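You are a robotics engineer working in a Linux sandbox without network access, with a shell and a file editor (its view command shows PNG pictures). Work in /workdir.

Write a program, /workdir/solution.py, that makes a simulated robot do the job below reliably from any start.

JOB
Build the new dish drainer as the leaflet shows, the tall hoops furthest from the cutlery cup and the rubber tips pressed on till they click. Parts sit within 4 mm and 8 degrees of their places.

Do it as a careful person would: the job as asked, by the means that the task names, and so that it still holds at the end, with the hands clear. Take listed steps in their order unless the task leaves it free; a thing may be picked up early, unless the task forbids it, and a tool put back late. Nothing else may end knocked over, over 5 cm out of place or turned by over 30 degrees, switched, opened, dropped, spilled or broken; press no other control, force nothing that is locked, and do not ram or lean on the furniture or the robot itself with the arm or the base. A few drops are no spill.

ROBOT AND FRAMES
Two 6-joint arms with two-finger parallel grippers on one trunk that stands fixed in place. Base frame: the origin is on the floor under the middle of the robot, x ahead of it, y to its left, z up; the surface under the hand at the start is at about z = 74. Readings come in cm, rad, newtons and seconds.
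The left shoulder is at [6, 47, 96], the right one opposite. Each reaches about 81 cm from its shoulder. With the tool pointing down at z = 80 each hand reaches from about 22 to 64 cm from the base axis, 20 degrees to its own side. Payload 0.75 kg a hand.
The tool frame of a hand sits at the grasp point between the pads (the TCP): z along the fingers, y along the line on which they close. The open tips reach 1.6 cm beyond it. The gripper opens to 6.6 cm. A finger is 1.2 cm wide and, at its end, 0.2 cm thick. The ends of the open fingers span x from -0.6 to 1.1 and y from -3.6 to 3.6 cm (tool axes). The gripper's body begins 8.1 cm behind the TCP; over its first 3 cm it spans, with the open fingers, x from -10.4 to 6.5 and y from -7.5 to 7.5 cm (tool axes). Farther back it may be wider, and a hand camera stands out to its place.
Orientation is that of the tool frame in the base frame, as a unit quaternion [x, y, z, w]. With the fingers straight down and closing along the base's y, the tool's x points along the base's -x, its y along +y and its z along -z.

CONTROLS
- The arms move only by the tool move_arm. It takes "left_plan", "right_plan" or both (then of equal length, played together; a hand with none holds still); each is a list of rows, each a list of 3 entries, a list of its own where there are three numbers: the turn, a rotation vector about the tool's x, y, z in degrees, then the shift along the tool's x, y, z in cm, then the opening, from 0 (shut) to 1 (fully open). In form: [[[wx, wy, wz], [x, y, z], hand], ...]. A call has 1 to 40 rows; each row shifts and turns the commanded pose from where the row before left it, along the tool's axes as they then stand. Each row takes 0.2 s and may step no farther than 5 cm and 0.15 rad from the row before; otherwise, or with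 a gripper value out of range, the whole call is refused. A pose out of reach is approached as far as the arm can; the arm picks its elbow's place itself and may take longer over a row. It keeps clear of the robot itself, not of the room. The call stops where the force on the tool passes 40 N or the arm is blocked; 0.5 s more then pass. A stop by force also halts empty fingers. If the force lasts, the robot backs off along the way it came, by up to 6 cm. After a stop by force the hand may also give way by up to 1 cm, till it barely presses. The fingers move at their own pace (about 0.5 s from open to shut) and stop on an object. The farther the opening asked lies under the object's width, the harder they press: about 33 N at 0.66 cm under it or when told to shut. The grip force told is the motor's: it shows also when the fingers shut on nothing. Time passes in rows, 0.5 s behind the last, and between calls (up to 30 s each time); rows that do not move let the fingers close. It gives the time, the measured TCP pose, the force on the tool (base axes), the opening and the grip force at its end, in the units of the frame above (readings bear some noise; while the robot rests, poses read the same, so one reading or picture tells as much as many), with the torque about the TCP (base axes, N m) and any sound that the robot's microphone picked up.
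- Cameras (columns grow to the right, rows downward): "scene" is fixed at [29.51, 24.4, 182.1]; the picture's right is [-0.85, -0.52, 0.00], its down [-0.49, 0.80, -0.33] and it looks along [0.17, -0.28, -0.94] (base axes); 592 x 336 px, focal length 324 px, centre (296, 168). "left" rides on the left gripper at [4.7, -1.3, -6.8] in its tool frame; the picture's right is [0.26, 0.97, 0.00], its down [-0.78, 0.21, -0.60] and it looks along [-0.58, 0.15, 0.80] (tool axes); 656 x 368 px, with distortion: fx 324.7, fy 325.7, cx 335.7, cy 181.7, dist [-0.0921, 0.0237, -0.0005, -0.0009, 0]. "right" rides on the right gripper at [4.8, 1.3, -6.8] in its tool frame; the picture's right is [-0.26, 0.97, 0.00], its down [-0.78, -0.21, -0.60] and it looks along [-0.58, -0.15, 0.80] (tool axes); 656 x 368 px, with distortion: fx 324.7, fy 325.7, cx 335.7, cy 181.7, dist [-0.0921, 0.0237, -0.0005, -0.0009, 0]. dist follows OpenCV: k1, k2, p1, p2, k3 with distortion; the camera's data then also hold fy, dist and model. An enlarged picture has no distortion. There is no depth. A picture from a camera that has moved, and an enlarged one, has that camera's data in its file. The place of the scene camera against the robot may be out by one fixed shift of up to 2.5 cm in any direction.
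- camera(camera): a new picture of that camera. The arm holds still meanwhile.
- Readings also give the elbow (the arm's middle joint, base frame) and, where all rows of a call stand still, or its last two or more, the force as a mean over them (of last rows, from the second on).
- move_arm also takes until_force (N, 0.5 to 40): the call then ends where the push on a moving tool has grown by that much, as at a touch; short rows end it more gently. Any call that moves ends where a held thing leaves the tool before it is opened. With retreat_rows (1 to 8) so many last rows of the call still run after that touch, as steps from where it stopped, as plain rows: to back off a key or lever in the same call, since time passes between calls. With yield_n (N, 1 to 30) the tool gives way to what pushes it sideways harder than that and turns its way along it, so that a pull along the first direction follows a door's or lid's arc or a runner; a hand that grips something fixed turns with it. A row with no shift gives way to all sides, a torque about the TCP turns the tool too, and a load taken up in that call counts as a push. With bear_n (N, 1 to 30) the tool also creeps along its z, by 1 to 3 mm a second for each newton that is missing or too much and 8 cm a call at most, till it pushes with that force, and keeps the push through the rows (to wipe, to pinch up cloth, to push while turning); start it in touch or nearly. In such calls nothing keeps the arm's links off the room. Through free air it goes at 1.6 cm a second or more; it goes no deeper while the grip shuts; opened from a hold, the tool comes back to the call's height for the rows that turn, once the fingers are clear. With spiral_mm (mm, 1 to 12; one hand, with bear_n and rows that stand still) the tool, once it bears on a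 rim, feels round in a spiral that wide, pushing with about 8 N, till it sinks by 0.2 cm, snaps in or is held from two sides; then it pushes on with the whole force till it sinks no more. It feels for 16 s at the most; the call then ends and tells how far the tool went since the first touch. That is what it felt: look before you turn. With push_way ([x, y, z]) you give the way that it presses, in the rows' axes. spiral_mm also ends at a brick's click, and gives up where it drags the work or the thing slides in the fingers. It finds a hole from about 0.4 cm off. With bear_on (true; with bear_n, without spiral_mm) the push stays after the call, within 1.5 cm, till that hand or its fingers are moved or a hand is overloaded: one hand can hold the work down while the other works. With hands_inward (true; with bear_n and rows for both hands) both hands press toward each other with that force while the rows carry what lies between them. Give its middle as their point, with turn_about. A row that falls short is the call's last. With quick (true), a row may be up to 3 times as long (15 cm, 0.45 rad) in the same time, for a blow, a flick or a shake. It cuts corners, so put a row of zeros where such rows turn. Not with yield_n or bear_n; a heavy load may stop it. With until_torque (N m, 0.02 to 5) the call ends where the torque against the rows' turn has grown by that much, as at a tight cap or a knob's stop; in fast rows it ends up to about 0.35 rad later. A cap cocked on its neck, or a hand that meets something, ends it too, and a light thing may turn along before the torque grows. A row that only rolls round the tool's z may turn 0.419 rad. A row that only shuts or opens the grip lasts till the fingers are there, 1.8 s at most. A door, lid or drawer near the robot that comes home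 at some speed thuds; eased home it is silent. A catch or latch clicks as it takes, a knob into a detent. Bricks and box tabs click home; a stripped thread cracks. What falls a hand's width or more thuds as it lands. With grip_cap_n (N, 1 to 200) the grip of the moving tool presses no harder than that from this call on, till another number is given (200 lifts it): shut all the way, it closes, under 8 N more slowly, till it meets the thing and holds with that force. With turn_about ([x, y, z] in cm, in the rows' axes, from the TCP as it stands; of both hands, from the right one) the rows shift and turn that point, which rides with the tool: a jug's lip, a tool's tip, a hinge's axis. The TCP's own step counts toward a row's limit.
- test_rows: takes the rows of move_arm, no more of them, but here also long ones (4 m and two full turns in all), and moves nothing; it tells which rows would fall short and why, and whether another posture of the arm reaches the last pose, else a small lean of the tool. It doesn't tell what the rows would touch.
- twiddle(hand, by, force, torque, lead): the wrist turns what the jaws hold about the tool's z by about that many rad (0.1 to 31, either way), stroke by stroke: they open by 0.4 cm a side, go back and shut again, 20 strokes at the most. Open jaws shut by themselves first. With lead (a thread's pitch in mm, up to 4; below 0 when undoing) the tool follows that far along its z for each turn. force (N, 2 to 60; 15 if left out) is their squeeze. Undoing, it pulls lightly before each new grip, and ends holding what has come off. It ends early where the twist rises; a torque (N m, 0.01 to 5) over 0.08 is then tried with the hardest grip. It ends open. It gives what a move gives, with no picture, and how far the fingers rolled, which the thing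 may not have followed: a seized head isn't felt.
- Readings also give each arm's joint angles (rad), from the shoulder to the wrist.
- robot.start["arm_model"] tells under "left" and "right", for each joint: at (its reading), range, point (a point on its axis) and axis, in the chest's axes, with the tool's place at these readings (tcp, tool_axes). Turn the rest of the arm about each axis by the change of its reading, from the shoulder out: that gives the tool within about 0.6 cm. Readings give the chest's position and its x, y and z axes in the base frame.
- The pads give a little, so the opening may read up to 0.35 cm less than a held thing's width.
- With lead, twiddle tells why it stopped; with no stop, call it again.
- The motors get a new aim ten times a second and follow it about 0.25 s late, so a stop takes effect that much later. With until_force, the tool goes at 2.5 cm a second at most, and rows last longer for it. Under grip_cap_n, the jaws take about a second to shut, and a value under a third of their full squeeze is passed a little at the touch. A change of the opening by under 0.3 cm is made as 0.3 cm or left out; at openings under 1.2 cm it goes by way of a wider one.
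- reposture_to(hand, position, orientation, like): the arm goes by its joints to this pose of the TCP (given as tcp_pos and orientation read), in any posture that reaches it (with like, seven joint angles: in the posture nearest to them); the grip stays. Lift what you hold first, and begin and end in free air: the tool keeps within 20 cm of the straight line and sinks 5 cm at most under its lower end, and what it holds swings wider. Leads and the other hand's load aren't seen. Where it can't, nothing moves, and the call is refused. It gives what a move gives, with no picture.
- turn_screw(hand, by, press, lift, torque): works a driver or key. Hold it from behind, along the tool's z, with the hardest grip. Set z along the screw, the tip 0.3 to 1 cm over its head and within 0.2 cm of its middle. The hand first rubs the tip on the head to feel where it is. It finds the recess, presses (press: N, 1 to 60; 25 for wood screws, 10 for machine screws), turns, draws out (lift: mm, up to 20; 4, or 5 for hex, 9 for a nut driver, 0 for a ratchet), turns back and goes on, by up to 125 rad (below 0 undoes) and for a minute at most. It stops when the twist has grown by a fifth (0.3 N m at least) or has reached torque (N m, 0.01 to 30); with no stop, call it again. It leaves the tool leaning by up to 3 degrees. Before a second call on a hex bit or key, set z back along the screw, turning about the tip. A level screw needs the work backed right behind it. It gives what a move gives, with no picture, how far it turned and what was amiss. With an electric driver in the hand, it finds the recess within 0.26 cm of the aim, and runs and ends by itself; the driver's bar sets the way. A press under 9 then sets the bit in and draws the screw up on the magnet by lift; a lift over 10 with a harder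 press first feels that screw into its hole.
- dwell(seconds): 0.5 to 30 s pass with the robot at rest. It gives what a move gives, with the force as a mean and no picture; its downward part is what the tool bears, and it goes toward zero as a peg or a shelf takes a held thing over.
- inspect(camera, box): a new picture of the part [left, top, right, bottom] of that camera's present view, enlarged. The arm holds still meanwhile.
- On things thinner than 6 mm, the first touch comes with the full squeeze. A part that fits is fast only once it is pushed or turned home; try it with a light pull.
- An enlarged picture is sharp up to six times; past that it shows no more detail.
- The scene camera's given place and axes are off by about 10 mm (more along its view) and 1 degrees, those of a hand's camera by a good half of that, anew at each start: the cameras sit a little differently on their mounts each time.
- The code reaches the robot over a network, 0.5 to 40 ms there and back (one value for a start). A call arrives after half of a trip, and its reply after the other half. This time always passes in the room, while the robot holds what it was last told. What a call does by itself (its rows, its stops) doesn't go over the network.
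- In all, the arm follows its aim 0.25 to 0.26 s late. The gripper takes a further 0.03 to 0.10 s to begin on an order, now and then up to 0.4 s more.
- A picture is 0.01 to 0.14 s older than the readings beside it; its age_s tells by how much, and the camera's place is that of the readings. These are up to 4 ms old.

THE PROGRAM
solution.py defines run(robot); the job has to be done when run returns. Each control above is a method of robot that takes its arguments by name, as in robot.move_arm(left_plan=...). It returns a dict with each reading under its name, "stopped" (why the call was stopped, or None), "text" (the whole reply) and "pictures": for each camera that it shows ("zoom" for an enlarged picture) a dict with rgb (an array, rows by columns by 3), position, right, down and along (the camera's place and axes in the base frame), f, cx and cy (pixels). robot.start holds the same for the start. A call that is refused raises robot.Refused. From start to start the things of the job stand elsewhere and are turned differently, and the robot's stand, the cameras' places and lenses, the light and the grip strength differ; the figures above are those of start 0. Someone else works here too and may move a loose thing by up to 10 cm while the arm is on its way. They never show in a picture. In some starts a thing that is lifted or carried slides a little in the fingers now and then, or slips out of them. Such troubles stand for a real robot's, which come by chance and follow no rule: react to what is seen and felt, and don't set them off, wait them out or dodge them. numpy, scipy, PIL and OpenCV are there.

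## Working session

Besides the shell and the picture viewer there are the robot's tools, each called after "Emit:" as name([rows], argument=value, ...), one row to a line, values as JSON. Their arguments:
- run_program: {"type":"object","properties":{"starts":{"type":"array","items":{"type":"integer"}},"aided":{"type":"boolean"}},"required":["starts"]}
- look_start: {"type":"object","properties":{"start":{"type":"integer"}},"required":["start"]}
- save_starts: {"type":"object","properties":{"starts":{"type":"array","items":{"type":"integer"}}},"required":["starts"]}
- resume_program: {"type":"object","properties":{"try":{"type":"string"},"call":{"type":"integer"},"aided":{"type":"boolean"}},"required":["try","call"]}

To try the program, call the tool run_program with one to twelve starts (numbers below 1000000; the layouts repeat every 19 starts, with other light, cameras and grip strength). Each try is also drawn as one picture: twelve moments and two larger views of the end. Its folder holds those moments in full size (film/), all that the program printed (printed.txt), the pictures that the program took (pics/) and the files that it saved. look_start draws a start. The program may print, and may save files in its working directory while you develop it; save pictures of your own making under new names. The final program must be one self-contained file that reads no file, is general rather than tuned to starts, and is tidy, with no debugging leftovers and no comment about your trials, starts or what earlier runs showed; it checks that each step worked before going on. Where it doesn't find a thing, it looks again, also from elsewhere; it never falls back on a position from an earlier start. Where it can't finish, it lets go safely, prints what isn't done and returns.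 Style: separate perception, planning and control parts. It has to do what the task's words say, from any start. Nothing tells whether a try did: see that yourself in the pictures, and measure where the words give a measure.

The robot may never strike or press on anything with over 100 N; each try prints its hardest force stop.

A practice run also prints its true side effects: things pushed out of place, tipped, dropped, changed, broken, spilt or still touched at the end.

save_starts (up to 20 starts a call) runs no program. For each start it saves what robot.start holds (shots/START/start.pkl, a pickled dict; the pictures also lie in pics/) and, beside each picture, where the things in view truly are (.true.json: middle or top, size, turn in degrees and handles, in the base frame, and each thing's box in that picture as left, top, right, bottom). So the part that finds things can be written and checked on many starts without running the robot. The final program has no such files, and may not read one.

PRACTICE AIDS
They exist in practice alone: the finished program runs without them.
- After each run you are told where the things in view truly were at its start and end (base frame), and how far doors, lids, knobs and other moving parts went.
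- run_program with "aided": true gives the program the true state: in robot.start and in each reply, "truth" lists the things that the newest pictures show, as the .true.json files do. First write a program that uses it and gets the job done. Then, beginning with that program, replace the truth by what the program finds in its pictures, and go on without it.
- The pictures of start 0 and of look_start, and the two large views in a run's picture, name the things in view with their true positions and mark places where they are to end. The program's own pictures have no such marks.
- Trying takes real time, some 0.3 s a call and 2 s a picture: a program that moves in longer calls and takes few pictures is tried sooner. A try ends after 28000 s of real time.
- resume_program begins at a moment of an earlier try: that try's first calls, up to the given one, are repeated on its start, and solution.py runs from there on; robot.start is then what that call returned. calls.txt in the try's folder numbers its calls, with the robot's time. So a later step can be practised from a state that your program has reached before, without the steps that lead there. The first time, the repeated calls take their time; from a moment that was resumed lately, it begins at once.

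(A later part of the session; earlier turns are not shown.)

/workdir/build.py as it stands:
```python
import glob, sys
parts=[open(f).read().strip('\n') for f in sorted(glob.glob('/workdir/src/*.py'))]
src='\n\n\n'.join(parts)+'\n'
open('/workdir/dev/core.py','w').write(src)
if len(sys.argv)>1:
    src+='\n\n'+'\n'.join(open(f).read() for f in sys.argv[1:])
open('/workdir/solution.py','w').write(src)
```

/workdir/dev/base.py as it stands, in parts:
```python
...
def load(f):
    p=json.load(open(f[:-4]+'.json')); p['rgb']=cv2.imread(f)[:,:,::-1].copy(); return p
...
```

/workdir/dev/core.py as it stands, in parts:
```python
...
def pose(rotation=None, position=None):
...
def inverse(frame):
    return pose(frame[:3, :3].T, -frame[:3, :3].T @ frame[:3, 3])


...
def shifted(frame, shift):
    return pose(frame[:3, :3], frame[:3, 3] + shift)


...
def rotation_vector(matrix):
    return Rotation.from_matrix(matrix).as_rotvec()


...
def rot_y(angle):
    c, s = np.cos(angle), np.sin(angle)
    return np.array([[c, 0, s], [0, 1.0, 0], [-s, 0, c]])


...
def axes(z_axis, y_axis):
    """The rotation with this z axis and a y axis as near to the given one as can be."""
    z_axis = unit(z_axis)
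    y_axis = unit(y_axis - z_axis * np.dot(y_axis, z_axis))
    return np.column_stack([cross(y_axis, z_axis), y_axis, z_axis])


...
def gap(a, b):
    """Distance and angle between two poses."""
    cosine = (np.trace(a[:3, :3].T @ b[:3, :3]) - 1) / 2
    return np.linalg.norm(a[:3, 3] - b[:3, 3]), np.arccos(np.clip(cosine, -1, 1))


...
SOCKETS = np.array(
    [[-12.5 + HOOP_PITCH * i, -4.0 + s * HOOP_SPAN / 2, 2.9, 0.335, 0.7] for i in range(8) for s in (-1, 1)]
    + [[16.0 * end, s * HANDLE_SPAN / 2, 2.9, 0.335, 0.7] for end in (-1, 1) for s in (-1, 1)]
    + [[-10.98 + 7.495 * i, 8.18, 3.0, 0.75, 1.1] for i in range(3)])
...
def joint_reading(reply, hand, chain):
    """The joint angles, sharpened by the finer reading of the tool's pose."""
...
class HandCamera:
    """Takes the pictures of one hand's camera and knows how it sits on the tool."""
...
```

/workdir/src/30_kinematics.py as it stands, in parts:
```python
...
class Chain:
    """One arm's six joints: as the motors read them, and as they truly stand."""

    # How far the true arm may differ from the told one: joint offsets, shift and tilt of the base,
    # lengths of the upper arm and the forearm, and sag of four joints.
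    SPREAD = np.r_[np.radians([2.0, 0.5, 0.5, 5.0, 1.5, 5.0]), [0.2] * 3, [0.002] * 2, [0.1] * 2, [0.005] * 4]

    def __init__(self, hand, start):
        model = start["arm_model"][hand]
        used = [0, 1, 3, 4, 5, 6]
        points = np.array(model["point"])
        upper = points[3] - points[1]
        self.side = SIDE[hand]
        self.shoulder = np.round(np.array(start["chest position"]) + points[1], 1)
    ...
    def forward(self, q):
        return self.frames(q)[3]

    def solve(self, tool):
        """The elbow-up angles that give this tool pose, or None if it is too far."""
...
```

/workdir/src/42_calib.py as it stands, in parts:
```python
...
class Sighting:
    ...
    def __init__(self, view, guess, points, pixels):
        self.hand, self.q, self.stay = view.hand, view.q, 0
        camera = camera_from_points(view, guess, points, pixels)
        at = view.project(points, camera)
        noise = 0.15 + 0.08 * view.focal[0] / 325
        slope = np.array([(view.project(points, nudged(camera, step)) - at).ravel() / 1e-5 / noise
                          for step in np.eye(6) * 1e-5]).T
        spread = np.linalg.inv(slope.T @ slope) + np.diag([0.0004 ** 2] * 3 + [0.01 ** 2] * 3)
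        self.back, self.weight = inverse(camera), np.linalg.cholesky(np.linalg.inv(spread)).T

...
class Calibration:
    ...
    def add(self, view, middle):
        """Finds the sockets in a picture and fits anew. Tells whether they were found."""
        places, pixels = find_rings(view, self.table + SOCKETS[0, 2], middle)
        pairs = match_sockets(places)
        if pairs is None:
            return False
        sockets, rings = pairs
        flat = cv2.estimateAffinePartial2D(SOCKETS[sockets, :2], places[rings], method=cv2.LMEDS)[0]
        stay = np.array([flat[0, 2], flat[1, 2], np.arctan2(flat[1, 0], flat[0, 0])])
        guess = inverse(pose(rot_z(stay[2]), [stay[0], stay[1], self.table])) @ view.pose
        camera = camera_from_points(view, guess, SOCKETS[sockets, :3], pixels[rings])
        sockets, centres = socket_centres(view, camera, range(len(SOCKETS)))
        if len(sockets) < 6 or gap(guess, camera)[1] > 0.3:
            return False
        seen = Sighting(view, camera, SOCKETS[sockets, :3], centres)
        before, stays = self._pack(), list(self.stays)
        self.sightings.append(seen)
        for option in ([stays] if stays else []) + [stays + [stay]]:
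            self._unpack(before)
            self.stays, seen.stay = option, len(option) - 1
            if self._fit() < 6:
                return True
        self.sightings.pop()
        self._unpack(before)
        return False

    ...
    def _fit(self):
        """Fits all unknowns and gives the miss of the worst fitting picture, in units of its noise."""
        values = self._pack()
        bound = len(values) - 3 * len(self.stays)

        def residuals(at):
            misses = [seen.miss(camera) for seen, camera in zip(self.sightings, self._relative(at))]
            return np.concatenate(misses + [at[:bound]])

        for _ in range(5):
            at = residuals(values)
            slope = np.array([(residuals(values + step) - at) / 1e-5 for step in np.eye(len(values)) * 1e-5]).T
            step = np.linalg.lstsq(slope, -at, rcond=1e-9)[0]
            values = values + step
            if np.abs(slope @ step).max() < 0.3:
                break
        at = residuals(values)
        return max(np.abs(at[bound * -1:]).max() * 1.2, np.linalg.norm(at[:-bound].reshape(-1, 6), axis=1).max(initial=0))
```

View /workdir/view/t.png

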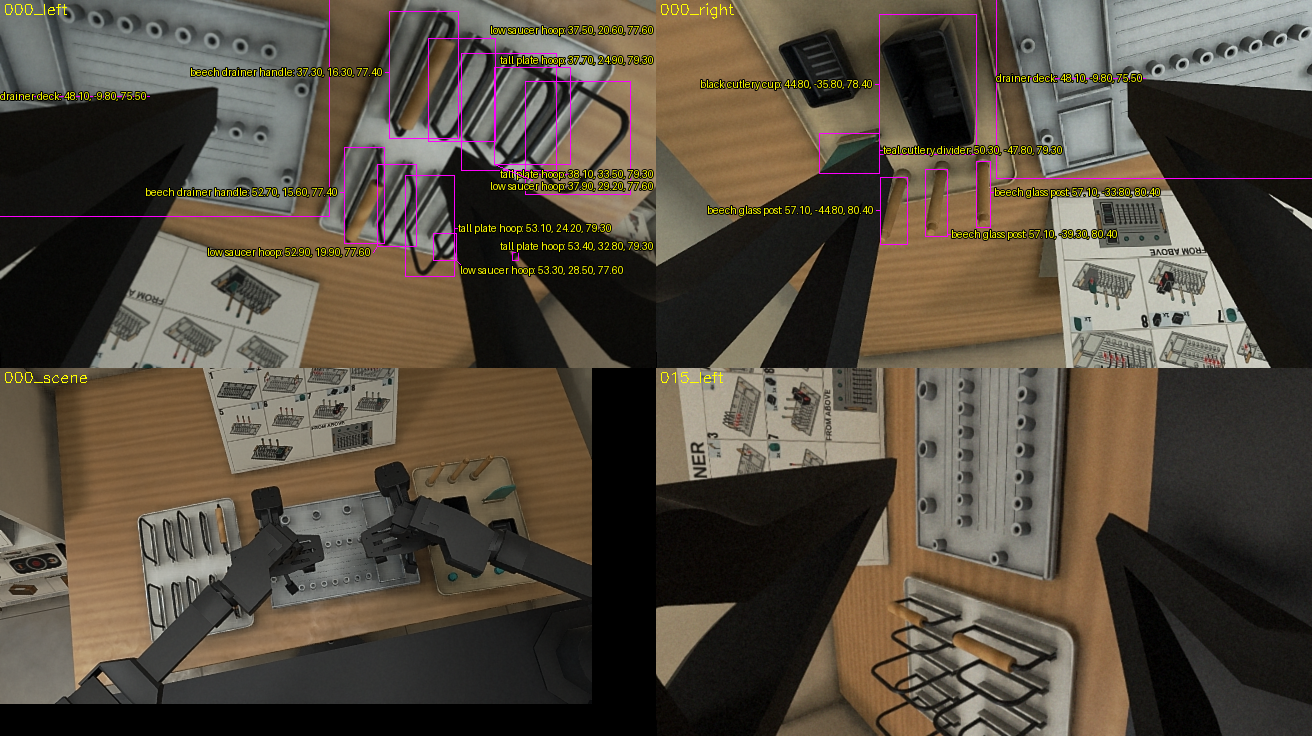

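```bash
cd /workdir; python - <<'E'
import re
s=open('src/42_calib.py').read()
s=s.replace("spread = np.linalg.inv(slope.T @ slope) + np.diag","spread = np.linalg.inv(slope.T @ slope + np.eye(6) * 0.01) + np.diag")
s=s.replace("self.back, self.weight = inverse(camera), np.linalg.cholesky(np.linalg.inv(spread)).T","sizes, ways = np.linalg.eigh(spread)\n        self.back, self.weight = inverse(camera), (ways / np.sqrt(sizes)).T")
s=s.replace("if len(sockets) < 6 or gap(guess, camera)[1] > 0.3:","if len(sockets) < 6 or np.ptp(SOCKETS[sockets, 1]) < 5 or gap(guess, camera)[1] > 0.3:")
s=s.replace("at[bound * -1:]","at[-bound:]")
open('src/42_calib.py','w').write(s)
s=open('src/30_kinematics.py').read()
s=s.replace("[0.002] * 2","[0.005] * 2")
open('src/30_kinematics.py','w').write(s)
E
cat > src/70_arm.py <<'E'
# ======================================================================================
# Control: one arm
# ======================================================================================
class Arm:
    """Drives one arm by its joints, making up for their friction."""

    BAND = np.array([0.004, 0.011, 0.008, 0.003, 0.002, 0.005])
    FULL_OPENING = 6.6

    def __init__(self, robot, hand):
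        self.robot, self.hand = robot, hand
        self.chain = Chain(hand, robot.start)
        self.camera = HandCamera(robot, hand, self.chain)
        self.read(robot.start)
        self.aim = self.q.copy()
        self.lag = np.zeros(6)
        self.jaws = 1.0
        self.in_step = False

    def read(self, reply):
        self.reply = reply
        self.q = joint_reading(reply, self.hand, self.chain)
        self.opening = reply[self.hand + "_opening"]

    @property
    def tool(self):
        return self.chain.tool(self.q)

    def _rows(self, aims, pace):
        """Rows that lead the command through these joint angles."""
        rows, last = [], self.aim
        for aim in aims:
            count = 1
            while True:
                poses = [self.chain.forward(last + (aim - last) * k / count) for k in range(count + 1)]
                steps = [inverse(a) @ b for a, b in zip(poses, poses[1:])]
                worst = max(np.max(np.divide(gap(np.eye(4), step), (4.8, 0.145))) for step in steps) / pace
                if worst <= 1:
                    break
                count = max(count + 1, int(count * worst))
            rows += [[np.degrees(rotation_vector(step[:3, :3])).tolist(), step[:3, 3].tolist(), self.jaws]
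                     for step in steps]
            last = aim
        return rows

    def send(self, aims, pace=1.0, rest=0, **options):
        """Leads the command through these joint angles. Tells whether it got to the end."""
        rows = self._rows(aims, pace) + [[[0, 0, 0], [0, 0, 0], self.jaws]] * rest
        for first in range(0, len(rows), 40):
            self.read(self.robot.move_arm(**{self.hand + "_plan": rows[first:first + 40]}, **options))
            if self.reply["stopped"]:
                self.aim, self.in_step = self.q + self.lag, False
                return False
        self.aim = np.array(aims[-1]) if len(aims) else self.aim
        return True

    def synchronise(self):
        """Makes the robot's command the same as the one kept here. Needs free air."""
        tool = self.chain.forward(self.aim)
        self.read(self.robot.reposture_to(hand=self.hand, position=tool[:3, 3].tolist(),
                                          orientation=Rotation.from_matrix(tool[:3, :3]).as_quat().tolist(),
                                          like=np.insert(self.aim, 2, 0).tolist()))
        self.in_step = True

    def follow(self, path, pace=1.0, rest=0, learn=True, **options):
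        """Goes through these joint readings."""
        aims, last, way = [], self.q, np.zeros(6)
        for q in path:
            way = np.where(abs(q - last) > 0.0004, np.sign(q - last), way)
            aims.append(q + self.lag + way * self.BAND)
            last = q
        before = self.q
        if not self.send(aims, pace, rest, **options):
            return False
        if learn:
            moved = (abs(self.q - before) > 0.001) | (len(path) > 1)
            self.lag = np.where(moved & (way != 0), self.aim - self.q - way * self.BAND, self.lag)
        return True

    def set_jaws(self, opening):
        """Opens or shuts the jaws to this width."""
        self.jaws = float(np.clip(opening / self.FULL_OPENING, 0, 1))
        return self.send([], rest=1)
E
cat > /tmp/run1.py <<'E'
import sys,pickle
np.set_printoptions(precision=1,suppress=True,linewidth=200)
def run(robot):
    sys.stdout=open('log.txt','w')
    A=Arm(robot,'left')
    def centre(tag):
        a=A.aim.copy(); out=[]
        for s in (1,-1):
            A.send([a-s*.04]); A.send([a],rest=1); out.append((A.aim-A.q)*1000)
        print(tag,'centre',(out[0]+out[1])/2,'band',(out[0]-out[1])/2,A.reply['clock'])
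    centre('init')
    A.synchronise(); print(A.reply['text'][:300], (A.aim-A.q)*1000,A.reply['clock']); centre('sync')
    A.synchronise(); centre('sync2')
    D=axes(-Z,Y)
    for p,t in (([40,20,90],0),([55,20,88],.5),([50,0,88],.6),([58,0,88],.9),([35,35,85],0)):
        q=A.chain.solve(pose(rot_y(-t)@D,p)); 
        if q is None: print('no',p); continue
        A.send([q]); centre(str(p)); A.synchronise(); centre('  sync')
        rng=np.random.default_rng(0)
        A.follow([q+.05]); 
        for k in range(4):
            T=shifted(A.chain.forward(q),rng.normal(size=3)*.2+[0,0,k%2]); g=A.chain.solve(T); e=[]
            for i in range(4):
                A.follow([g]); e.append((A.tool[:3,3]-T[:3,3])*10)
            print('   ',*e,(A.q-g)*1000)
        for k in range(3):
            A.read(robot.dwell(seconds=2)); print('    dwell',(A.q-g)*1000)
E
python build.py /tmp/run1.py; python - <<'E'
import json,glob,collections
c=collections.Counter()
for s in range(19):
    n=set()
    for f in glob.glob(f'/workdir/shots/{s}/pics/*.true.json'):
        d=json.load(open(f)); d=d if isinstance(d,list) else d['things']
        for t in d: n.add((t['name'],tuple(t.get('size',[]))))
    c.update(n)
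for k,v in sorted(c.items()): print(k,v)
E
```

```text
('beech drainer handle', (1.6, 11.8, 6.0)) 19
('beech glass post', (1.4, 1.4, 12.1)) 19
('black cutlery cup', (5.6, 11.0, 8.0)) 19
('black sponge dish', (5.6, 7.0, 2.6)) 3
('drainer deck', (35.0, 24.0, 3.0)) 19
('low saucer hoop', (0.6, 9.8, 6.4)) 19
('tall plate hoop', (0.6, 9.8, 9.9)) 19
('teal cutlery divider', (4.9, 0.4, 9.8)) 17
```

Emit:
run_program(starts=[5])

```text
start 5: the program ran to its end; ended at 166 s after 164 calls; force stops 0; side effects: none; picture: runs/008_start5/film.png
truly, at the start (base frame, cm): drainer deck middle [40.9, -3.0, 75.5], turned -91.0 degrees; tall plate hoop middle [50.0, 40.0, 79.3], turned -90.0 degrees; tall plate hoop middle [34.7, 31.3, 79.3], turned -90.0 degrees; tall plate hoop middle [50.1, 31.4, 79.3], turned -90.0 degrees; tall plate hoop middle [34.6, 39.9, 79.3], turned -90.0 degrees; low saucer hoop middle [50.0, 35.7, 77.6], turned -90.0 degrees; low saucer hoop middle [34.7, 27.0, 77.6], turned -90.0 degrees; low saucer hoop middle [50.1, 27.1, 77.6], turned -90.0 degrees; low saucer hoop middle [34.6, 35.6, 77.6], turned -90.0 degrees; beech drainer handle middle [50.1, 22.8, 77.4], turned -90.0 degrees; beech drainer handle middle [34.7, 22.7, 77.4], turned -90.0 degrees; beech glass post middle [52.2, -28.9, 80.4], turned -93.0 degrees; beech glass post middle [51.9, -34.4, 80.4], turned -93.0 degrees; beech glass post middle [51.7, -39.9, 80.4], turned -93.0 degrees; black cutlery cup middle [39.8, -30.3, 78.4], turned -93.0 degrees; teal cutlery divider middle [44.7, -42.6, 79.3], turned -93.0 degrees
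truly, at the end (base frame, cm): drainer deck middle [40.9, -3.0, 75.5], turned -91.0 degrees; tall plate hoop middle [50.0, 40.0, 79.3], turned -90.0 degrees; tall plate hoop middle [35.0, 33.3, 79.3], turned -111.0 degrees; tall plate hoop middle [50.1, 31.4, 79.3], turned -90.0 degrees; tall plate hoop middle [34.6, 39.9, 79.3], turned -90.0 degrees; low saucer hoop middle [50.0, 35.7, 77.6], turned -90.0 degrees; low saucer hoop middle [34.7, 27.0, 77.6], turned -90.0 degrees; low saucer hoop middle [50.1, 27.1, 77.6], turned -90.0 degrees; low saucer hoop middle [34.6, 35.8, 77.6], turned -90.0 degrees; beech drainer handle middle [50.1, 22.8, 77.4], turned -90.0 degrees; beech drainer handle middle [34.7, 22.7, 77.4], turned -90.0 degrees; beech glass post middle [52.2, -28.9, 80.4], turned -93.0 degrees; beech glass post middle [51.9, -34.4, 80.4], turned -93.0 degrees; beech glass post middle [51.7, -39.9, 80.4], turned -93.0 degrees; black cutlery cup middle [39.8, -30.3, 78.4], turned -93.0 degrees; teal cutlery divider middle [44.7, -42.6, 79.3], turned -93.0 degrees
```

```bash
cd /workdir; cat runs/008_start5/log.txt
```

```text
init centre [ 6.9  1.4 -4.6  0.7 -2.5  6.7] band [-0.3 12.4  8.6  3.1 -0.2  2.9] 3.4
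clock: 4.1
left_tcp_pos: [33.68, 11.13, 98.69]
left_orientation: [0.001, 1.0, 0.016, -0.012]
left_contact_force: [-0.2, 1.2, 0.3]
left_torque: [0.07, 0.16, -0.09]
left_opening: 6.59
left_gripper_force: 0.1
left_joint angles: [0.913, 0.367, 0.0, 1.312, 0.002, 1.503, 0.911]
left_elbow: [15.99, 34.08,  [  5.7 -10.6 -13.6  -0.8   4.3   1.9] 4.1
sync centre [  1.5 -18.6 -11.5   0.8   0.7   1.8] band [ 1.8 15.5  2.1  4.4  3.   5.2] 7.5
sync2 centre [  0.6 -14.6 -21.3   0.1   6.9   0.8] band [ 3.2 13.7  6.1  1.9  0.4  5.6] 11.7
[40, 20, 90] centre [ -0.8 -13.1 -15.   -1.6  -0.2   3.7] band [ 0.4 12.8  5.6  3.5  1.   2.7] 16.5
  sync centre [  3.6 -14.7 -10.4  -2.4  -3.3   5.4] band [ 3.  14.   8.2  4.4 -1.9  8.1] 20.5
    [ 2.9  2.1 -2.3] [-1.1 -0.3 -0.1] [ 0.9 -1.7  2.4] [-1.  -0.5 -0.3] [ 2.3 -0.9  2.4  0.2 -1.2 -0.6]
    [-0.8  0.5  0.3] [ 0.5 -1.1  1.8] [-0.8  0.6 -1.3] [-1.2  0.8 -1.1] [ 0.4  0.6  3.1 -0.   2.   3.2]
    [-2.7 -2.5  1.3] [-0.   0.1 -0.8] [-0.1  0.2 -1.4] [1.5 1.3 1.7] [-3.  -2.1 -2.9 -3.5  3.4 -3.8]
    [ 1.5  0.5 -1.6] [ 0.2  1.4 -0.5] [ 0.1  1.  -0.1] [ 0.1 -2.   0.8] [ 3.5 -1.2 -1.1 -0.1 -4.9  4.6]
    dwell [ 3.4 -0.4 -2.8  1.6 -5.   4.3]
    dwell [ 3.8 -0.4 -3.2  1.4 -5.1  3.7]
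    dwell [ 4.2 -0.1 -4.1  1.1 -5.   3.9]
[55, 20, 88] centre [ -0.7 -21.7  -9.3  -5.6  -3.9   2.7] band [ 2.5 12.7 12.1 -0.8 -4.1  6.1] 46.7
  sync centre [  0.3 -24.1  -3.8  -1.8  -6.8   2.9] band [ 2.3 13.8  5.5  3.2  1.2  4.4] 51.6
    [ 0.4  0.8 -2.2] [ 0.1  0.3 -1.1] [-2.1 -1.  -0. ] [-0.3 -0.5  2.2] [ 2.1 -4.7  1.6 -4.2  0.3  0.2]
    [ 0.9 -0.4 -3. ] [-1.3  0.5 -3.2] [ 0.4 -0.1 -0.5] [-0.4  0.1 -0.2] [ 0.1 -0.6  1.5  0.3 -0.2  1.4]
    [-1.7 -1.4  2.2] [-0.5 -0.8  0.2] [-0.7 -0.3 -1.5] [2.  0.1 2.5] [ -1.8   1.1 -10.6   2.3   7.5   0.3]
    [ 0.5  2.  -5.3] [0.1 0.9 0.6] [0.6 0.5 0.4] [0.8 0.2 2.3] [-0.4 -1.1 -5.7 -0.3  6.6 -4.8]
    dwell [-0.2 -0.6 -5.9  1.2  1.  -6.7]
    dwell [ 0.  -0.4 -6.1  0.7  0.9 -5.3]
    dwell [ 0.2  0.2 -7.3  0.8  1.3 -5.4]
[50, 0, 88] centre [ -1.6 -24.5  -3.6  -5.   -4.4   0.5] band [ 0.3 14.9  2.7  3.4  4.4  2.5] 78.0
  sync centre [ -0.3 -31.2  -1.5  -4.9  -4.    2.8] band [ 1.1 17.2 -3.8  3.6  7.4 -0.4] 82.9
    [ 2.8  3.8 -3.7] [-1.5 -1.6 -1.3] [-0.6 -0.4 -0.8] [-1.9 -1.2  1.3] [ 2.3 -1.3 -3.8  7.1  6.1 -4.9]
    [-1.3 -0.8 -0.2] [-0.2 -0.9  2.8] [-0.3 -0.9  3.9] [ 0.8 -2.   6.6] [ 1.  -6.  -7.1 -1.2 -1.  -0.1]
    [-2.2 -0.9  3.5] [ 1.  -0.   1.3] [-0.1  0.6 -0.1] [ 1.4  0.7 -0.6] [-1.2  4.8 -6.1 -4.1  2.9  5.2]
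    [ 1.5 -0.4 -2.2] [ -1.1   2.2 -10.9] [ 0.   1.1 -2.4] [-0.3 -0.4 -0.2] [-0.6  0.8 -2.2  5.4  0.4 -9.6]
    dwell [-0.2 -5.8 -2.1  3.  -8.8 -9.6]
    dwell [ 0.3 -7.1 -1.7  2.4 -9.  -9.3]
    dwell [ 0.9 -7.6 -2.   1.8 -8.9 -8. ]
[58, 0, 88] centre [  1.9 -21.6 -19.3  -4.    1.4  -1.5] band [ 0.2 12.  11.7 -0.3 -0.9  2.5] 109.1
  sync centre [ -0.6 -30.  -10.   -3.4  -0.7  -5.9] band [-0.  16.8  1.4  5.5  1.6 -0.2] 114.0
    [ 2.   1.8 10.6] [1.1 0.1 1.6] [ 0.3 -0.7  1.9] [-0.7  0.7 -5.3] [ 0.7  5.2  5.6 -4.1 -1.4  5.6]
    [ 0.6  0.4 -2.8] [ -3.5   0.6 -12.1] [-0.4 -2.3  2.2] [-0.7 -1.9  2.6] [  2.9   1.9 -10.5   0.4   3.8  -5.2]
    [-1.1 -2.6  1.4] [-0.8  0.9 -6.7] [1.1 0.2 5.4] [ 0.7 -0.2  2. ] [-0.4 -0.9 -2.9 -1.5 -0.8  2.8]
    [ 2.3 -0.5  0.8] [ -2.1   2.1 -19.5] [ 0.3  1.6 -7.2] [-0.1  0.6 -2.2] [ 0.3  5.5 -4.6 -0.9  5.3  0.4]
    dwell [ 1.   2.6  2.  -0.5  2.8  0.7]
    dwell [ 1.4  1.9  2.  -0.5  3.3  0.6]
    dwell [ 1.6 -0.   4.3 -0.3  2.7  0.3]
[35, 35, 85] centre [ -4.  -13.9  -6.    1.4  -1.6  -2.5] band [5.4 7.7 7.5 1.9 3.1 5.8] 141.0
  sync centre [ 0.3 -4.1 -9.1  1.9 -8.5  0.5] band [ 3.3  8.6  9.   0.1 -0.4  4.4] 145.1
    [-1.  -2.   1.8] [-1.  -0.  -1.8] [ 1.1 -0.3  1.8] [-0.6  0.4 -1.1] [ -1.8   1.8   2.5   2.8  -2.2 -10.3]
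    [0.2 1.  1.6] [0.9 1.2 0. ] [0.5 0.6 0. ] [ 0.3  1.3 -0.6] [-3.7  1.   1.4 -1.2 -2.1  3.8]
    [-0.4  0.8 -0.7] [ 0.4 -0.  -0. ] [ 1.2 -0.3 -1.4] [-1.1  1.3  1.4] [-1.1 -6.9  3.5 -2.9  4.4  7.1]
    [1.2 0.4 0. ] [-0.2  0.1  0.3] [ 0.   0.4 -1. ] [ 1.4 -0.3  1. ] [-1.  -1.2 -2.6 -0.1 -1.2 -1. ]
    dwell [-1.2 -3.3 -1.6  0.1 -1.8 -0.3]
    dwell [-1.4 -4.4 -1.7  0.  -1.1 -0.4]
    dwell [-1.1 -5.4 -1.1  0.2 -1.3  0.8]
```

```bash
cd /workdir; cat runs/007_start5/solution.py | head -60; ls runs/007_start5; head -c 3500 runs/007_start5/printed.txt
```

```text
import sys; sys.path.insert(0,'/workdir/dev')
from base import *
def run(robot):
    sys.stdout=open('log.txt','w',buffering=1)
    L=Log(robot); h='left'; rng=np.random.default_rng(0)
    def play(qs):
        Ts=[L.cmd[h]]+[fk(h,q) for q in qs]; D=[inv(a)@b for a,b in zip(Ts,Ts[1:])]
        L.last=robot.move_arm(**{h+'_plan':[[np.degrees(rotvec(d[:3,:3])).tolist(),d[:3,3].tolist(),1] for d in D]}); L.cmd[h]=Ts[-1]
        return ik(h,L.meas(h))
    for T in (pose(DOWN,[38,15,92]),pose(tool([.7,0,-.7],[0,-1,0]),[50,2,90])):
        jgoto(L,h,T); q0=ik(h,T); print('q0',q0)
        for s in(1,-1,1):
            play([q0+s*.03]*4); q=play([q0+s*.015,q0,q0,q0]); print('from',s,(q-q0)*1e3)
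            for t in(.5,1,3,8):
                L.last=robot.dwell(seconds=t); print('   ',t,(ik(h,L.meas(h))-q0)*1e3)
        print('ramp')
        for k in list(range(0,-20,-2))+list(range(-20,10,2)):
            q=play([q0+k*1e-3]); print(k,(q-q0)*1e3,L.last['left_joint angles'],L.last['left_contact_force'],L.last['left_torque'])
        print('dither')
        for k in range(6):
            play([q0+rng.normal(size=6)*.02]*3)
            A=np.array([.01,.02,.02,.015,.012,.015])
            q=play([q0+A*(1-i/10)*(-1)**i for i in range(10) for _ in range(2)]+[q0]); print((q-q0)*1e3,L.meas(h)[:3,3]-T[:3,3])
calls.txt
film
film.png
log.txt
pics
printed.txt
solution.py
```

```bash
cd /workdir; cut -c1-62 runs/007_start5/log.txt | sed -n 1,52p
```

```text
left 1.8 cmd [38. 15. 92.] err [ 0.05 -0.08  0.56] [-0.573 -0.
q0 [ 0.785  0.386  1.509 -0.     1.247  0.785]
from 1 [ 0.759 11.408  8.791  4.539  3.833  3.279]
    0.5 [ 0.447 11.966  6.834  4.529  5.234  2.976]
    1 [-0.03  11.839  5.957  6.028  4.819  4.015]
    3 [0.132 8.444 7.092 4.531 2.838 4.662]
    8 [-0.173  6.52   5.517  4.512  0.682  4.367]
from -1 [-8.131 -7.247 -6.709  1.564  4.067 -6.615]
    0.5 [-8.133 -7.496 -5.615  1.565  3.222 -6.619]
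    1 [-7.978 -7.518 -4.879  1.563  2.508 -6.464]
    3 [-7.512 -7.999 -3.418  1.559  1.527 -5.999]
    8 [-6.26  -7.182 -1.925  1.53   2.043 -4.739]
from 1 [-1.901 17.745  5.034  7.479  4.089  1.653]
    0.5 [-2.665 17.177  4.87   8.921  3.426 -1.583]
    1 [-1.886 16.477  3.13   7.45   4.441 -0.311]
    3 [-2.982 16.124  0.498  8.932  6.016  0.13 ]
    8 [-3.909 13.183 -1.213  8.919  5.021 -0.778]
ramp
0 [-4.064 13.187 -1.926  8.914  5.73  -0.925] [0.782, 0.4, 0.0
-2 [-3.121 12.047 -0.885 -0.013  0.151  0.883] [0.782, 0.4, 0.
-4 [-3.272  9.807 -2.27   1.488 -3.292  0.247] [0.782, 0.396, 
-6 [-4.672  9.273 -3.882  1.48  -1.144 -1.148] [0.782, 0.394, 
-8 [-4.827  7.814 -2.608  0.011 -8.034 -2.83 ] [0.78, 0.394, 0
-10 [-7.013  5.409 -3.674 -5.94  -7.426 -5.096] [0.778, 0.393,
-12 [-6.707  2.331 -4.358 -5.906 -9.319 -4.807] [0.778, 0.389,
-14 [-11.698   0.925  -6.979  -5.779 -10.976  -9.846] [0.773, 
-16 [-12.631  -0.45  -10.964  -8.651 -14.134  -9.866] [0.773, 
-18 [-14.208  -3.67  -10.665 -10.048 -15.483 -11.004] [0.771, 
-20 [-19.446  -8.051 -10.476 -11.071 -21.291 -21.907] [0.766, 
-18 [-20.455 -10.843  -9.425 -12.341 -23.852 -26.505] [0.766, 
-16 [-19.59  -10.179 -12.105 -12.671 -13.311 -19.61 ] [0.766, 
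-14 [-18.818 -10.975 -11.149 -14.175 -14.898 -18.354] [0.766, 
-12 [-17.873 -11.913  -9.695 -11.256 -15.346 -16.324] [0.768, 
-10 [-16.614 -10.792  -9.064  -9.834 -15.65  -15.504] [0.77, 0
-8 [-16.269  -9.386 -11.147  -4.022  -6.399 -15.016] [0.77, 0.
-6 [-13.003 -11.035  -6.892  -4.188  -3.337 -11.699] [0.771, 0
-4 [-10.483  -9.345  -9.89   -2.736  -3.419  -9.633] [0.775, 0
-2 [-8.75  -7.784 -9.274 -1.342 -1.336 -6.333] [0.777, 0.379, 
0 [-7.342 -6.008 -8.306  3.056  3.021 -6.29 ] [0.778, 0.38, 0.
2 [-3.755 -5.096 -2.764  3.018 -0.613 -4.705] [0.782, 0.38, 0.
4 [-2.658 -4.913 -1.655  7.46   2.346 -3.001] [0.782, 0.382, 0
6 [ 2.183  0.683 -0.332  7.468  9.534  1.838] [0.787, 0.387, 0
8 [3.749 0.508 5.227 7.498 4.139 3.357] [0.789, 0.387, 0.0, 1.
dither
[-2.18   8.388 -5.278  4.468  1.14  -1.607] [ 0.08 -0.06 -0.23
[-1.41   4.851  2.843  2.989 -2.037  1.625] [-0.04  0.05 -0.3 
[-0.313 -1.966  5.593  2.987 -3.636  6.726] [-0.09  0.03 -0.07
[-1.406  4.535  0.873  2.985 -2.577 -0.367] [ 0.01  0.   -0.23
[-0.467  3.591 -3.604  4.475 -1.405  2.106] [ 0.04 -0.13 -0.06
[-1.094  3.121 -1.442  4.471  2.566 -0.515] [-0.04 -0.01 -0.1 
left 113.5 cmd [50.  2. 90.] err [0.17 0.3  0.09] [-0.307  0.3
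q0 [ 0.985  0.782  1.091 -0.812  0.947 -1.772]
```

```bash
cd /workdir; cat > /tmp/run1.py <<'E'
import sys,pickle
np.set_printoptions(precision=1,suppress=True,linewidth=200,sign=' ')
def run(robot):
    sys.stdout=open('log.txt','w')
    A=Arm(robot,'left'); A.synchronise()
    D=axes(-Z,Y)
    q=A.chain.solve(pose(rot_y(-.6)@D,[50,0,92]))
    def p(tag): print(tag,(A.q-q)*1000,(A.tool[:3,3]-A.chain.forward(q)[:3,3])*10,A.reply['clock'])
    A.send([q]); p('go')
    for k in range(6): A.send([],rest=1); p('rest')
    for k in range(4): A.read(robot.dwell(seconds=.7)); p('dwell')
    for j in (4,1,0):
        for k in list(range(2,14,2))+list(range(10,-12,-4)):
            A.send([q+np.eye(6)[j]*k*1e-3*(2 if j==1 else 1)]); p('j%d %3d'%(j,k))
    for k in range(5):
        A.send([q+.03,q],rest=3); p('rep')
    for k in range(5):
        A.send([q+.03,q+.02,q+.01,q+.005,q],rest=0); p('slow')
E
python build.py /tmp/run1.py
```

```text
(no output)
```

Emit:
run_program(starts=[5])

```text
start 5: the program ran to its end; ended at 54 s after 58 calls; force stops 0; side effects: none; picture: runs/009_start5/film.png
truly, at the start (base frame, cm): drainer deck middle [40.9, -3.0, 75.5], turned -91.0 degrees; tall plate hoop middle [50.0, 40.0, 79.3], turned -90.0 degrees; tall plate hoop middle [34.7, 31.3, 79.3], turned -90.0 degrees; tall plate hoop middle [50.1, 31.4, 79.3], turned -90.0 degrees; tall plate hoop middle [34.6, 39.9, 79.3], turned -90.0 degrees; low saucer hoop middle [50.0, 35.7, 77.6], turned -90.0 degrees; low saucer hoop middle [34.7, 27.0, 77.6], turned -90.0 degrees; low saucer hoop middle [50.1, 27.1, 77.6], turned -90.0 degrees; low saucer hoop middle [34.6, 35.6, 77.6], turned -90.0 degrees; beech drainer handle middle [50.1, 22.8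, 77.4], turned -90.0 degrees; beech drainer handle middle [34.7, 22.7, 77.4], turned -90.0 degrees; beech glass post middle [52.2, -28.9, 80.4], turned -93.0 degrees; beech glass post middle [51.9, -34.4, 80.4], turned -93.0 degrees; beech glass post middle [51.7, -39.9, 80.4], turned -93.0 degrees; black cutlery cup middle [39.8, -30.3, 78.4], turned -93.0 degrees; teal cutlery divider middle [44.7, -42.6, 79.3], turned -93.0 degrees
truly, at the end (base frame, cm): drainer deck middle [40.9, -3.0, 75.5], turned -91.0 degrees; tall plate hoop middle [50.0, 40.0, 79.3], turned -90.0 degrees; tall plate hoop middle [34.7, 31.3, 79.3], turned -90.0 degrees; tall plate hoop middle [50.1, 31.4, 79.3], turned -90.0 degrees; tall plate hoop middle [34.6, 39.9, 79.3], turned -90.0 degrees; low saucer hoop middle [50.0, 35.7, 77.6], turned -90.0 degrees; low saucer hoop middle [34.7, 27.0, 77.6], turned -90.0 degrees; low saucer hoop middle [50.1, 27.1, 77.6], turned -90.0 degrees; low saucer hoop middle [34.6, 35.6, 77.6], turned -90.0 degrees; beech drainer handle middle [50.1, 22.8, 77.4], turned -90.0 degrees; beech drainer handle middle [34.7, 22.7, 77.4], turned -90.0 degrees; beech glass post middle [52.2, -28.9, 80.4], turned -93.0 degrees; beech glass post middle [51.9, -34.4, 80.4], turned -93.0 degrees; beech glass post middle [51.7, -39.9, 80.4], turned -93.0 degrees; black cutlery cup middle [39.8, -30.3, 78.4], turned -93.0 degrees; teal cutlery divider middle [44.7, -42.6, 79.3], turned -93.0 degrees
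```

```bash
cd /workdir; cat runs/009_start5/log.txt
```

```text
go [-4.9  8.2 19.5 11.   6.3 -7.1] [ -2.    5.5 -13.6] 2.3
rest [-4.1 11.8 12.6  5.8  5.5 -5.8] [ -0.9   4.6 -12.9] 3.0
rest [-4.1 11.8 12.4  5.8  5.5 -5.8] [ -0.9   4.5 -12.8] 3.8
rest [-4.  11.8 12.3  5.8  5.4 -5.8] [ -1.    4.5 -12.8] 4.5
rest [-3.7 12.5 11.   5.7  5.9 -5.8] [ -1.    4.3 -12.8] 5.2
rest [-3.6 13.  10.3  5.6  6.  -5.8] [ -1.    4.2 -12.8] 6.0
rest [-3.5 13.1 10.2  5.6  5.9 -5.8] [ -1.    4.1 -12.8] 6.7
dwell [-3.2 13.  10.3  5.6  6.1 -5.7] [ -1.2   4.  -12.8] 8.0
dwell [-3.1 13.7  9.   5.7  6.5 -5.8] [ -1.1   3.9 -12.8] 9.2
dwell [-3.1 13.8  8.9  5.7  6.4 -5.8] [ -1.2   3.8 -12.8] 10.4
dwell [-2.6 13.9  8.9  4.6  6.4 -5.4] [ -1.2   3.7 -12.8] 11.7
j4   2 [-2.6 13.9  8.8  5.1  5.9 -5.3] [ -1.2   3.6 -12.8] 12.4
j4   4 [-2.4 14.5  8.   5.1  3.8 -3.8] [ -1.1   3.  -12.8] 13.1
j4   6 [-2.7 14.3 19.5  3.9 -3.2 -0.3] [ -1.5   3.8 -16.3] 13.9
j4   8 [-2.5 14.2 21.4  4.  -4.9  0.1] [ -1.6   3.7 -16.9] 14.6
j4  10 [-2.4 14.4 20.9  4.9  8.4  0.3] [ -2.8   5.9 -17.5] 15.4
j4  12 [-2.4 14.3 19.3  4.7  8.8 -0.8] [ -2.7   5.7 -16.9] 16.1
j4  10 [-2.3 14.4 19.2  4.7  8.7 -0.8] [ -2.7   5.6 -16.9] 16.8
j4   6 [-2.3 14.4 14.4  4.9 12.   0.1] [ -2.5   5.4 -15.4] 17.6
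j4   2 [-2.  15.1 15.4  6.2 -0.1 -0.2] [ -1.9   3.2 -15.7] 18.3
j4  -2 [-2.3 14.6 13.1  8.7  4.1 -0.2] [ -2.2   3.5 -15. ] 19.0
j4  -6 [-2.  15.1 16.2  2.7 -9.5 -0.5] [ -0.8   2.  -15.3] 19.8
j4 -10 [-2.2 15.4 16.2  2.  -6.3 -0. ] [ -0.9   2.7 -15.5] 20.5
j1   2 [-2.2 15.2 17.5  3.6 -8.1  0.2] [ -1.1   2.5 -15.9] 21.2
j1   4 [-2.2 15.6 17.5  4.5 -3.9 -0.1] [ -1.5   3.2 -16.5] 22.0
j1   6 [-1.8 18.9 18.   3.7 -3.1 -0.7] [ -1.8   3.4 -18.7] 22.7
j1   8 [-1.7 22.4 17.6  4.4 -1.4 -0.4] [ -2.2   3.7 -20.9] 23.5
j1  10 [-1.6 30.1 18.   4.   0.2 -0.5] [ -2.6   4.5 -25.9] 24.2
j1  12 [-1.4 37.4 10.7  2.7  2.   0.3] [ -2.1   4.  -27.9] 25.1
j1  10 [-1.7 41.5  0.3  2.9 11.5 -3.8] [ -1.8   4.4 -27.3] 25.8
j1   6 [-1.9 41.6 -2.9  8.5 11.5 -6.6] [ -2.1   3.5 -26.7] 26.5
j1   2 [-1.4 41.4  1.6  8.3 10.8 -4.1] [ -2.8   3.9 -28.1] 27.3
j1  -2 [-1.6 38.   0.8  8.5  5.7 -5.1] [ -2.1   2.7 -25.5] 28.0
j1  -6 [-1.9 30.7  1.   8.8  5.7 -6. ] [ -1.8   2.5 -21. ] 28.7
j1 -10 [-1.9 26.9  0.8  8.3 12.5 -5.5] [ -2.1   3.5 -18.7] 29.5
j0   2 [-1.2 27.5 15.8  5.9 -4.9 -1.8] [ -2.3   2.7 -23.5] 30.2
j0   4 [-0.7 26.9 17.7  6.7 -6.8 -0.1] [ -2.7   2.4 -23.8] 30.9
j0   6 [ 1.2 27.  17.4  6.1 -5.7 -0.1] [ -3.6   1.7 -23.7] 31.7
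j0   8 [ 3.8 26.1 17.9  5.8 -0.3  0.3] [ -5.2   1.6 -23.6] 32.5
j0  10 [  3.8  26.3  12.6   5.8   1.5   0.3] [ -4.8   1.1 -21.9] 33.2
j0  12 [  6.   25.8  12.3   6.2   1.9   0.1] [ -5.9   0.1 -21.5] 34.0
j0  10 [ 6.8 25.6 12.5  6.5  1.6 -0.3] [ -6.2  -0.3 -21.4] 34.7
j0   6 [ 6.7 25.6 12.4  6.3 -1.3 -0. ] [ -5.9  -0.8 -21.2] 35.5
j0   2 [  6.8  25.2   3.6   6.6  12.3   0.1] [ -6.2   0.2 -18.5] 36.2
j0  -2 [ 2.7 25.5  0.7  6.8 13.7 -3.4] [ -4.1   1.8 -17.8] 36.9
j0  -6 [-1.  25.6  7.3  6.3  3.7 -4.1] [ -2.2   2.7 -19.6] 37.7
j0 -10 [-4.5 25.8  7.6  5.8  6.7 -4. ] [ -0.8   4.8 -20. ] 38.4
rep [ 2.5 26.6 26.1  6.3 -0.4  3.2] [ -5.6   3.5 -26.8] 40.0
rep [  3.4  27.2  15.7   5.    6.8   3.7] [ -5.3   2.8 -23.7] 41.5
rep [ 0.6 31.3  5.2  8.   4.7 -6.7] [ -3.2   2.  -22.7] 43.0
rep [ 0.8 31.4 10.7  8.3  5.5 -1.6] [ -4.1   2.9 -24.8] 44.6
rep [  3.6  32.3  19.4   4.4   5.1   8. ] [ -5.8   3.4 -28.1] 46.1
slow [  4.1  33.1  13.2   6.3   3.8   2.8] [ -5.5   1.8 -26.6] 47.6
slow [ 4.  33.1 24.6  6.1 -0.6  1.5] [ -6.4   2.9 -30.4] 49.2
slow [ 6.2 31.9 34.9  2.5 -1.8 12.1] [ -7.9   3.7 -32.8] 50.7
slow [  6.   30.1  19.2   8.5   6.5   1.2] [ -7.5   2.1 -27.1] 52.3
slow [ 4.6 28.6 28.5  6.5 -7.4  6.7] [ -6.4   1.8 -28.6] 53.8
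```

```bash
cd /workdir; cat > /tmp/run1.py <<'E'
import sys,pickle
np.set_printoptions(precision=1,suppress=True,linewidth=200,sign=' ')
def run(robot):
    sys.stdout=open('log.txt','w')
    A=Arm(robot,'left'); A.synchronise()
    D=axes(-Z,Y)
    q=A.chain.solve(pose(rot_y(-.6)@D,[50,0,92]))
    def p(tag): print(tag,(A.q-q)*1000,(A.tool[:3,3]-A.chain.forward(q)[:3,3])*10,A.reply['clock'])
    A.send([q],rest=10); p('go')
    def mv(w,t,n=1): A.read(robot.move_arm(left_plan=[[w,t,1]]*n)); p(str((w,t,n)))
    for k in range(6): mv([0,0,0],[0,1e-4,0])
    for k in range(8): mv([0,0,0],[0,.02,0])
    for k in range(8): mv([0,0,.1],[0,0,0])
    for k in range(4): mv([0,0,0],[0,-.001,0],20)
    for k in range(8): mv([0,0,0],[0,.3*(-1)**k,0],1)
    print(A.reply['text'])
    for k in range(5): A.synchronise(); p('sync'); A.send([],rest=3); p('   ')
E
python build.py /tmp/run1.py
```

```text
(no output)
```

Emit:
run_program(starts=[5])

```text
start 5: the program ran to its end; ended at 54 s after 46 calls; force stops 0; side effects: none; picture: runs/010_start5/film.png
truly, at the start (base frame, cm): drainer deck middle [40.9, -3.0, 75.5], turned -91.0 degrees; tall plate hoop middle [50.0, 40.0, 79.3], turned -90.0 degrees; tall plate hoop middle [34.7, 31.3, 79.3], turned -90.0 degrees; tall plate hoop middle [50.1, 31.4, 79.3], turned -90.0 degrees; tall plate hoop middle [34.6, 39.9, 79.3], turned -90.0 degrees; low saucer hoop middle [50.0, 35.7, 77.6], turned -90.0 degrees; low saucer hoop middle [34.7, 27.0, 77.6], turned -90.0 degrees; low saucer hoop middle [50.1, 27.1, 77.6], turned -90.0 degrees; low saucer hoop middle [34.6, 35.6, 77.6], turned -90.0 degrees; beech drainer handle middle [50.1, 22.8, 77.4], turned -90.0 degrees; beech drainer handle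 middle [34.7, 22.7, 77.4], turned -90.0 degrees; beech glass post middle [52.2, -28.9, 80.4], turned -93.0 degrees; beech glass post middle [51.9, -34.4, 80.4], turned -93.0 degrees; beech glass post middle [51.7, -39.9, 80.4], turned -93.0 degrees; black cutlery cup middle [39.8, -30.3, 78.4], turned -93.0 degrees; teal cutlery divider middle [44.7, -42.6, 79.3], turned -93.0 degrees
truly, at the end (base frame, cm): drainer deck middle [40.9, -3.0, 75.5], turned -91.0 degrees; tall plate hoop middle [50.0, 40.0, 79.3], turned -90.0 degrees; tall plate hoop middle [34.7, 31.3, 79.3], turned -90.0 degrees; tall plate hoop middle [50.1, 31.4, 79.3], turned -90.0 degrees; tall plate hoop middle [34.6, 39.9, 79.3], turned -90.0 degrees; low saucer hoop middle [50.0, 35.7, 77.6], turned -90.0 degrees; low saucer hoop middle [34.7, 27.0, 77.6], turned -90.0 degrees; low saucer hoop middle [50.1, 27.1, 77.6], turned -90.0 degrees; low saucer hoop middle [34.6, 35.6, 77.6], turned -90.0 degrees; beech drainer handle middle [50.1, 22.8, 77.4], turned -90.0 degrees; beech drainer handle middle [34.7, 22.7, 77.4], turned -90.0 degrees; beech glass post middle [52.2, -28.9, 80.4], turned -93.0 degrees; beech glass post middle [51.9, -34.4, 80.4], turned -93.0 degrees; beech glass post middle [51.7, -39.9, 80.4], turned -93.0 degrees; black cutlery cup middle [39.8, -30.3, 78.4], turned -93.0 degrees; teal cutlery divider middle [44.7, -42.6, 79.3], turned -93.0 degrees
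```

```bash
cd /workdir; cat runs/010_start5/log.txt
```

```text
go [-3.7 11.8 12.4  5.9  5.5 -5.7] [ -1.1   4.4 -12.8] 4.3
([0, 0, 0], [0, 0.0001, 0], 1) [-3.6 12.4 11.1  6.   6.  -5.8] [ -1.1   4.2 -12.8] 5.0
([0, 0, 0], [0, 0.0001, 0], 1) [-3.4 12.9 10.5  5.6  6.3 -5.7] [ -1.1   4.2 -12.8] 5.8
([0, 0, 0], [0, 0.0001, 0], 1) [-3.3 13.  10.4  5.6  6.2 -5.7] [ -1.1   4.1 -12.8] 6.5
([0, 0, 0], [0, 0.0001, 0], 1) [-3.1 13.  10.4  5.7  6.2 -5.6] [ -1.2   4.  -12.8] 7.2
([0, 0, 0], [0, 0.0001, 0], 1) [-3.  13.1 10.3  5.7  6.1 -5.6] [ -1.3   3.9 -12.8] 8.0
([0, 0, 0], [0, 0.0001, 0], 1) [-3.1 13.2 10.2  5.6  5.9 -5.6] [ -1.2   3.9 -12.9] 8.7
([0, 0, 0], [0, 0.02, 0], 1) [-3.3 13.8  9.   6.2  6.  -5.6] [ -1.1   3.8 -12.9] 9.5
([0, 0, 0], [0, 0.02, 0], 1) [-3.2 13.8  8.9  6.2  5.9 -5.6] [ -1.1   3.7 -12.9] 10.2
([0, 0, 0], [0, 0.02, 0], 1) [-2.8 13.8  9.3  5.2  2.7 -3.9] [ -0.9   3.2 -12.7] 10.9
([0, 0, 0], [0, 0.02, 0], 1) [-2.8 14.   9.3  5.2  2.6 -3.8] [ -0.9   3.2 -12.9] 11.7
([0, 0, 0], [0, 0.02, 0], 1) [-2.8 13.7 10.6  5.1  1.9 -3.6] [ -1.    3.2 -13.1] 12.4
([0, 0, 0], [0, 0.02, 0], 1) [-2.8 13.8 10.9  5.2  0.6 -3.5] [ -1.    3.  -13.2] 13.1
([0, 0, 0], [0, 0.02, 0], 1) [-2.7 14.2 16.9  3.8 -1.6 -0.8] [ -1.3   3.7 -15.4] 13.9
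([0, 0, 0], [0, 0.02, 0], 1) [-2.6 14.2 17.   3.8 -1.5 -0.8] [ -1.4   3.7 -15.5] 14.6
([0, 0, 0.1], [0, 0, 0], 1) [-2.6 14.4 17.1  3.9 -1.6 -0.7] [ -1.4   3.7 -15.6] 15.4
([0, 0, 0.1], [0, 0, 0], 1) [-2.6 14.5 17.1  3.9 -1.7 -0.7] [ -1.4   3.7 -15.7] 16.1
([0, 0, 0.1], [0, 0, 0], 1) [-2.6 14.5 17.3  3.9 -1.5 -0.7] [ -1.4   3.7 -15.7] 16.8
([0, 0, 0.1], [0, 0, 0], 1) [ -2.3  14.4  28.1   4.2 -10.7  -0.2] [ -2.    3.6 -19.1] 17.6
([0, 0, 0.1], [0, 0, 0], 1) [ -2.4  13.9  28.9   4.1 -11.   -0.9] [ -2.1   3.7 -19.1] 18.3
([0, 0, 0.1], [0, 0, 0], 1) [ -2.4  13.5  29.7   4.  -12.5  -0.9] [ -2.    3.6 -19. ] 19.0
([0, 0, 0.1], [0, 0, 0], 1) [ -2.4  13.6  29.7   4.1 -12.6  -0.8] [ -2.    3.6 -19.1] 19.8
([0, 0, 0.1], [0, 0, 0], 1) [-2.4 13.6 29.4  2.8 -6.5 -9.3] [ -2.3   4.7 -19.2] 20.5
([0, 0, 0], [0, -0.001, 0], 20) [-2.4 13.9 26.7  2.6 -5.7 -8.6] [ -2.    4.5 -18.4] 25.1
([0, 0, 0], [0, -0.001, 0], 20) [-2.3 13.7 26.9  2.4 -7.1 -9.4] [ -1.9   4.2 -18.3] 29.6
([0, 0, 0], [0, -0.001, 0], 20) [-2.1 13.8 27.2  1.9 -7.  -9.2] [ -2.    4.2 -18.4] 34.1
([0, 0, 0], [0, -0.001, 0], 20) [-1.7 13.4 28.6  0.8 -7.9 -9.5] [ -2.1   4.2 -18.5] 38.7
([0, 0, 0], [0, 0.3, 0], 1) [ -1.7  13.7  49.1   0.9 -17.1  -9.9] [ -3.7   5.9 -25.6] 39.4
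([0, 0, 0], [0, -0.3, 0], 1) [-2.1 13.7 33.6 -0.  -7.4 -9.2] [ -2.4   5.3 -20.4] 40.3
([0, 0, 0], [0, 0.3, 0], 1) [ -1.7  13.8  46.   -0.3 -15.6  -9.3] [ -3.3   5.7 -24.5] 41.1
([0, 0, 0], [0, -0.3, 0], 1) [-1.4 12.6 28.3 -1.1 -4.9 -9. ] [ -2.2   4.7 -17.9] 41.8
([0, 0, 0], [0, 0.3, 0], 1) [ -2.1  13.5  43.9  -0.5 -14.8  -9. ] [ -2.9   5.7 -23.6] 42.5
([0, 0, 0], [0, -0.3, 0], 1) [-1.6 13.3 33.6 -0.2 -7.  -9.1] [ -2.6   5.2 -20.1] 43.3
([0, 0, 0], [0, 0.3, 0], 1) [ -1.5  13.6  43.6  -1.  -15.1  -8.7] [ -3.1   5.4 -23.5] 44.0
([0, 0, 0], [0, -0.3, 0], 1) [-1.6 13.2 32.  -0.6 -7.  -9.1] [ -2.4   4.9 -19.5] 44.8
clock: 44.8
left_tcp_pos: [49.75, 0.51, 90.05]
left_orientation: [0.01, 0.958, 0.016, 0.285]
left_contact_force: [-8.4, 10.7, -1.8]
left_torque: [-0.12, -0.03, 0.02]
left_opening: 6.59
left_gripper_force: 0.1
left_joint angles: [0.962, 0.92, 0.0, 0.74, -0.52, 1.197, 1.063]
left_elbow: [21.69, 24.5, 109.5]
right_tcp_pos: [33.23, -11.87, 101.03]
right_orientation: [-0.003, 1.0, -0.01, -0.009]
right_contact_force: [0.0, -0.5, -0.2]
right_torque: [0.02, 0.01, 0.0]
right_opening: 6.59
right_gripper_force: 0.1
right_joint angles: [0.911, 0.318, 0.0, 1.307, 0.002, 1.543, 0.906]
right_elbow: [15.21, -35.09, 122.6]
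left joints allow a turn about the tool's z of: [4.014, -1.92]
chest position: [0.0, -0.01, 96.0]
chest axes: [[1.0, 0.0, 0.0], [0.0, 1.0, 0.0], [0.0, 0.0, 1.0]]
sync [-1.3 13.6 12.2  1.8  5.5 -3.8] [ -1.7   3.7 -13.5] 45.5
    [-1.3 13.7 12.1  2.2  4.9 -3.7] [ -1.7   3.6 -13.6] 46.6
sync [-1.3 13.7 12.1  2.2  4.9 -3.7] [ -1.7   3.6 -13.6] 47.4
    [-1.3 13.8 12.   2.2  4.8 -3.6] [ -1.7   3.5 -13.6] 48.5
sync [-1.3 13.9 11.8  2.4  4.9 -2.9] [ -1.7   3.5 -13.5] 49.3
    [-1.2 14.1 11.7  2.5  4.7 -2.8] [ -1.8   3.4 -13.6] 50.4
sync [-1.2 15.1  9.9  2.4  5.4 -3. ] [ -1.7   3.3 -13.7] 51.1
    [-1.1 15.2  9.8  2.4  5.3 -2.9] [ -1.7   3.3 -13.7] 52.3
sync [-1.1 15.3  9.8  2.4  5.3 -2.9] [ -1.7   3.3 -13.8] 53.0
    [-0.9 15.2 10.1  2.2  5.4 -1.6] [ -1.8   3.2 -13.8] 54.1
```

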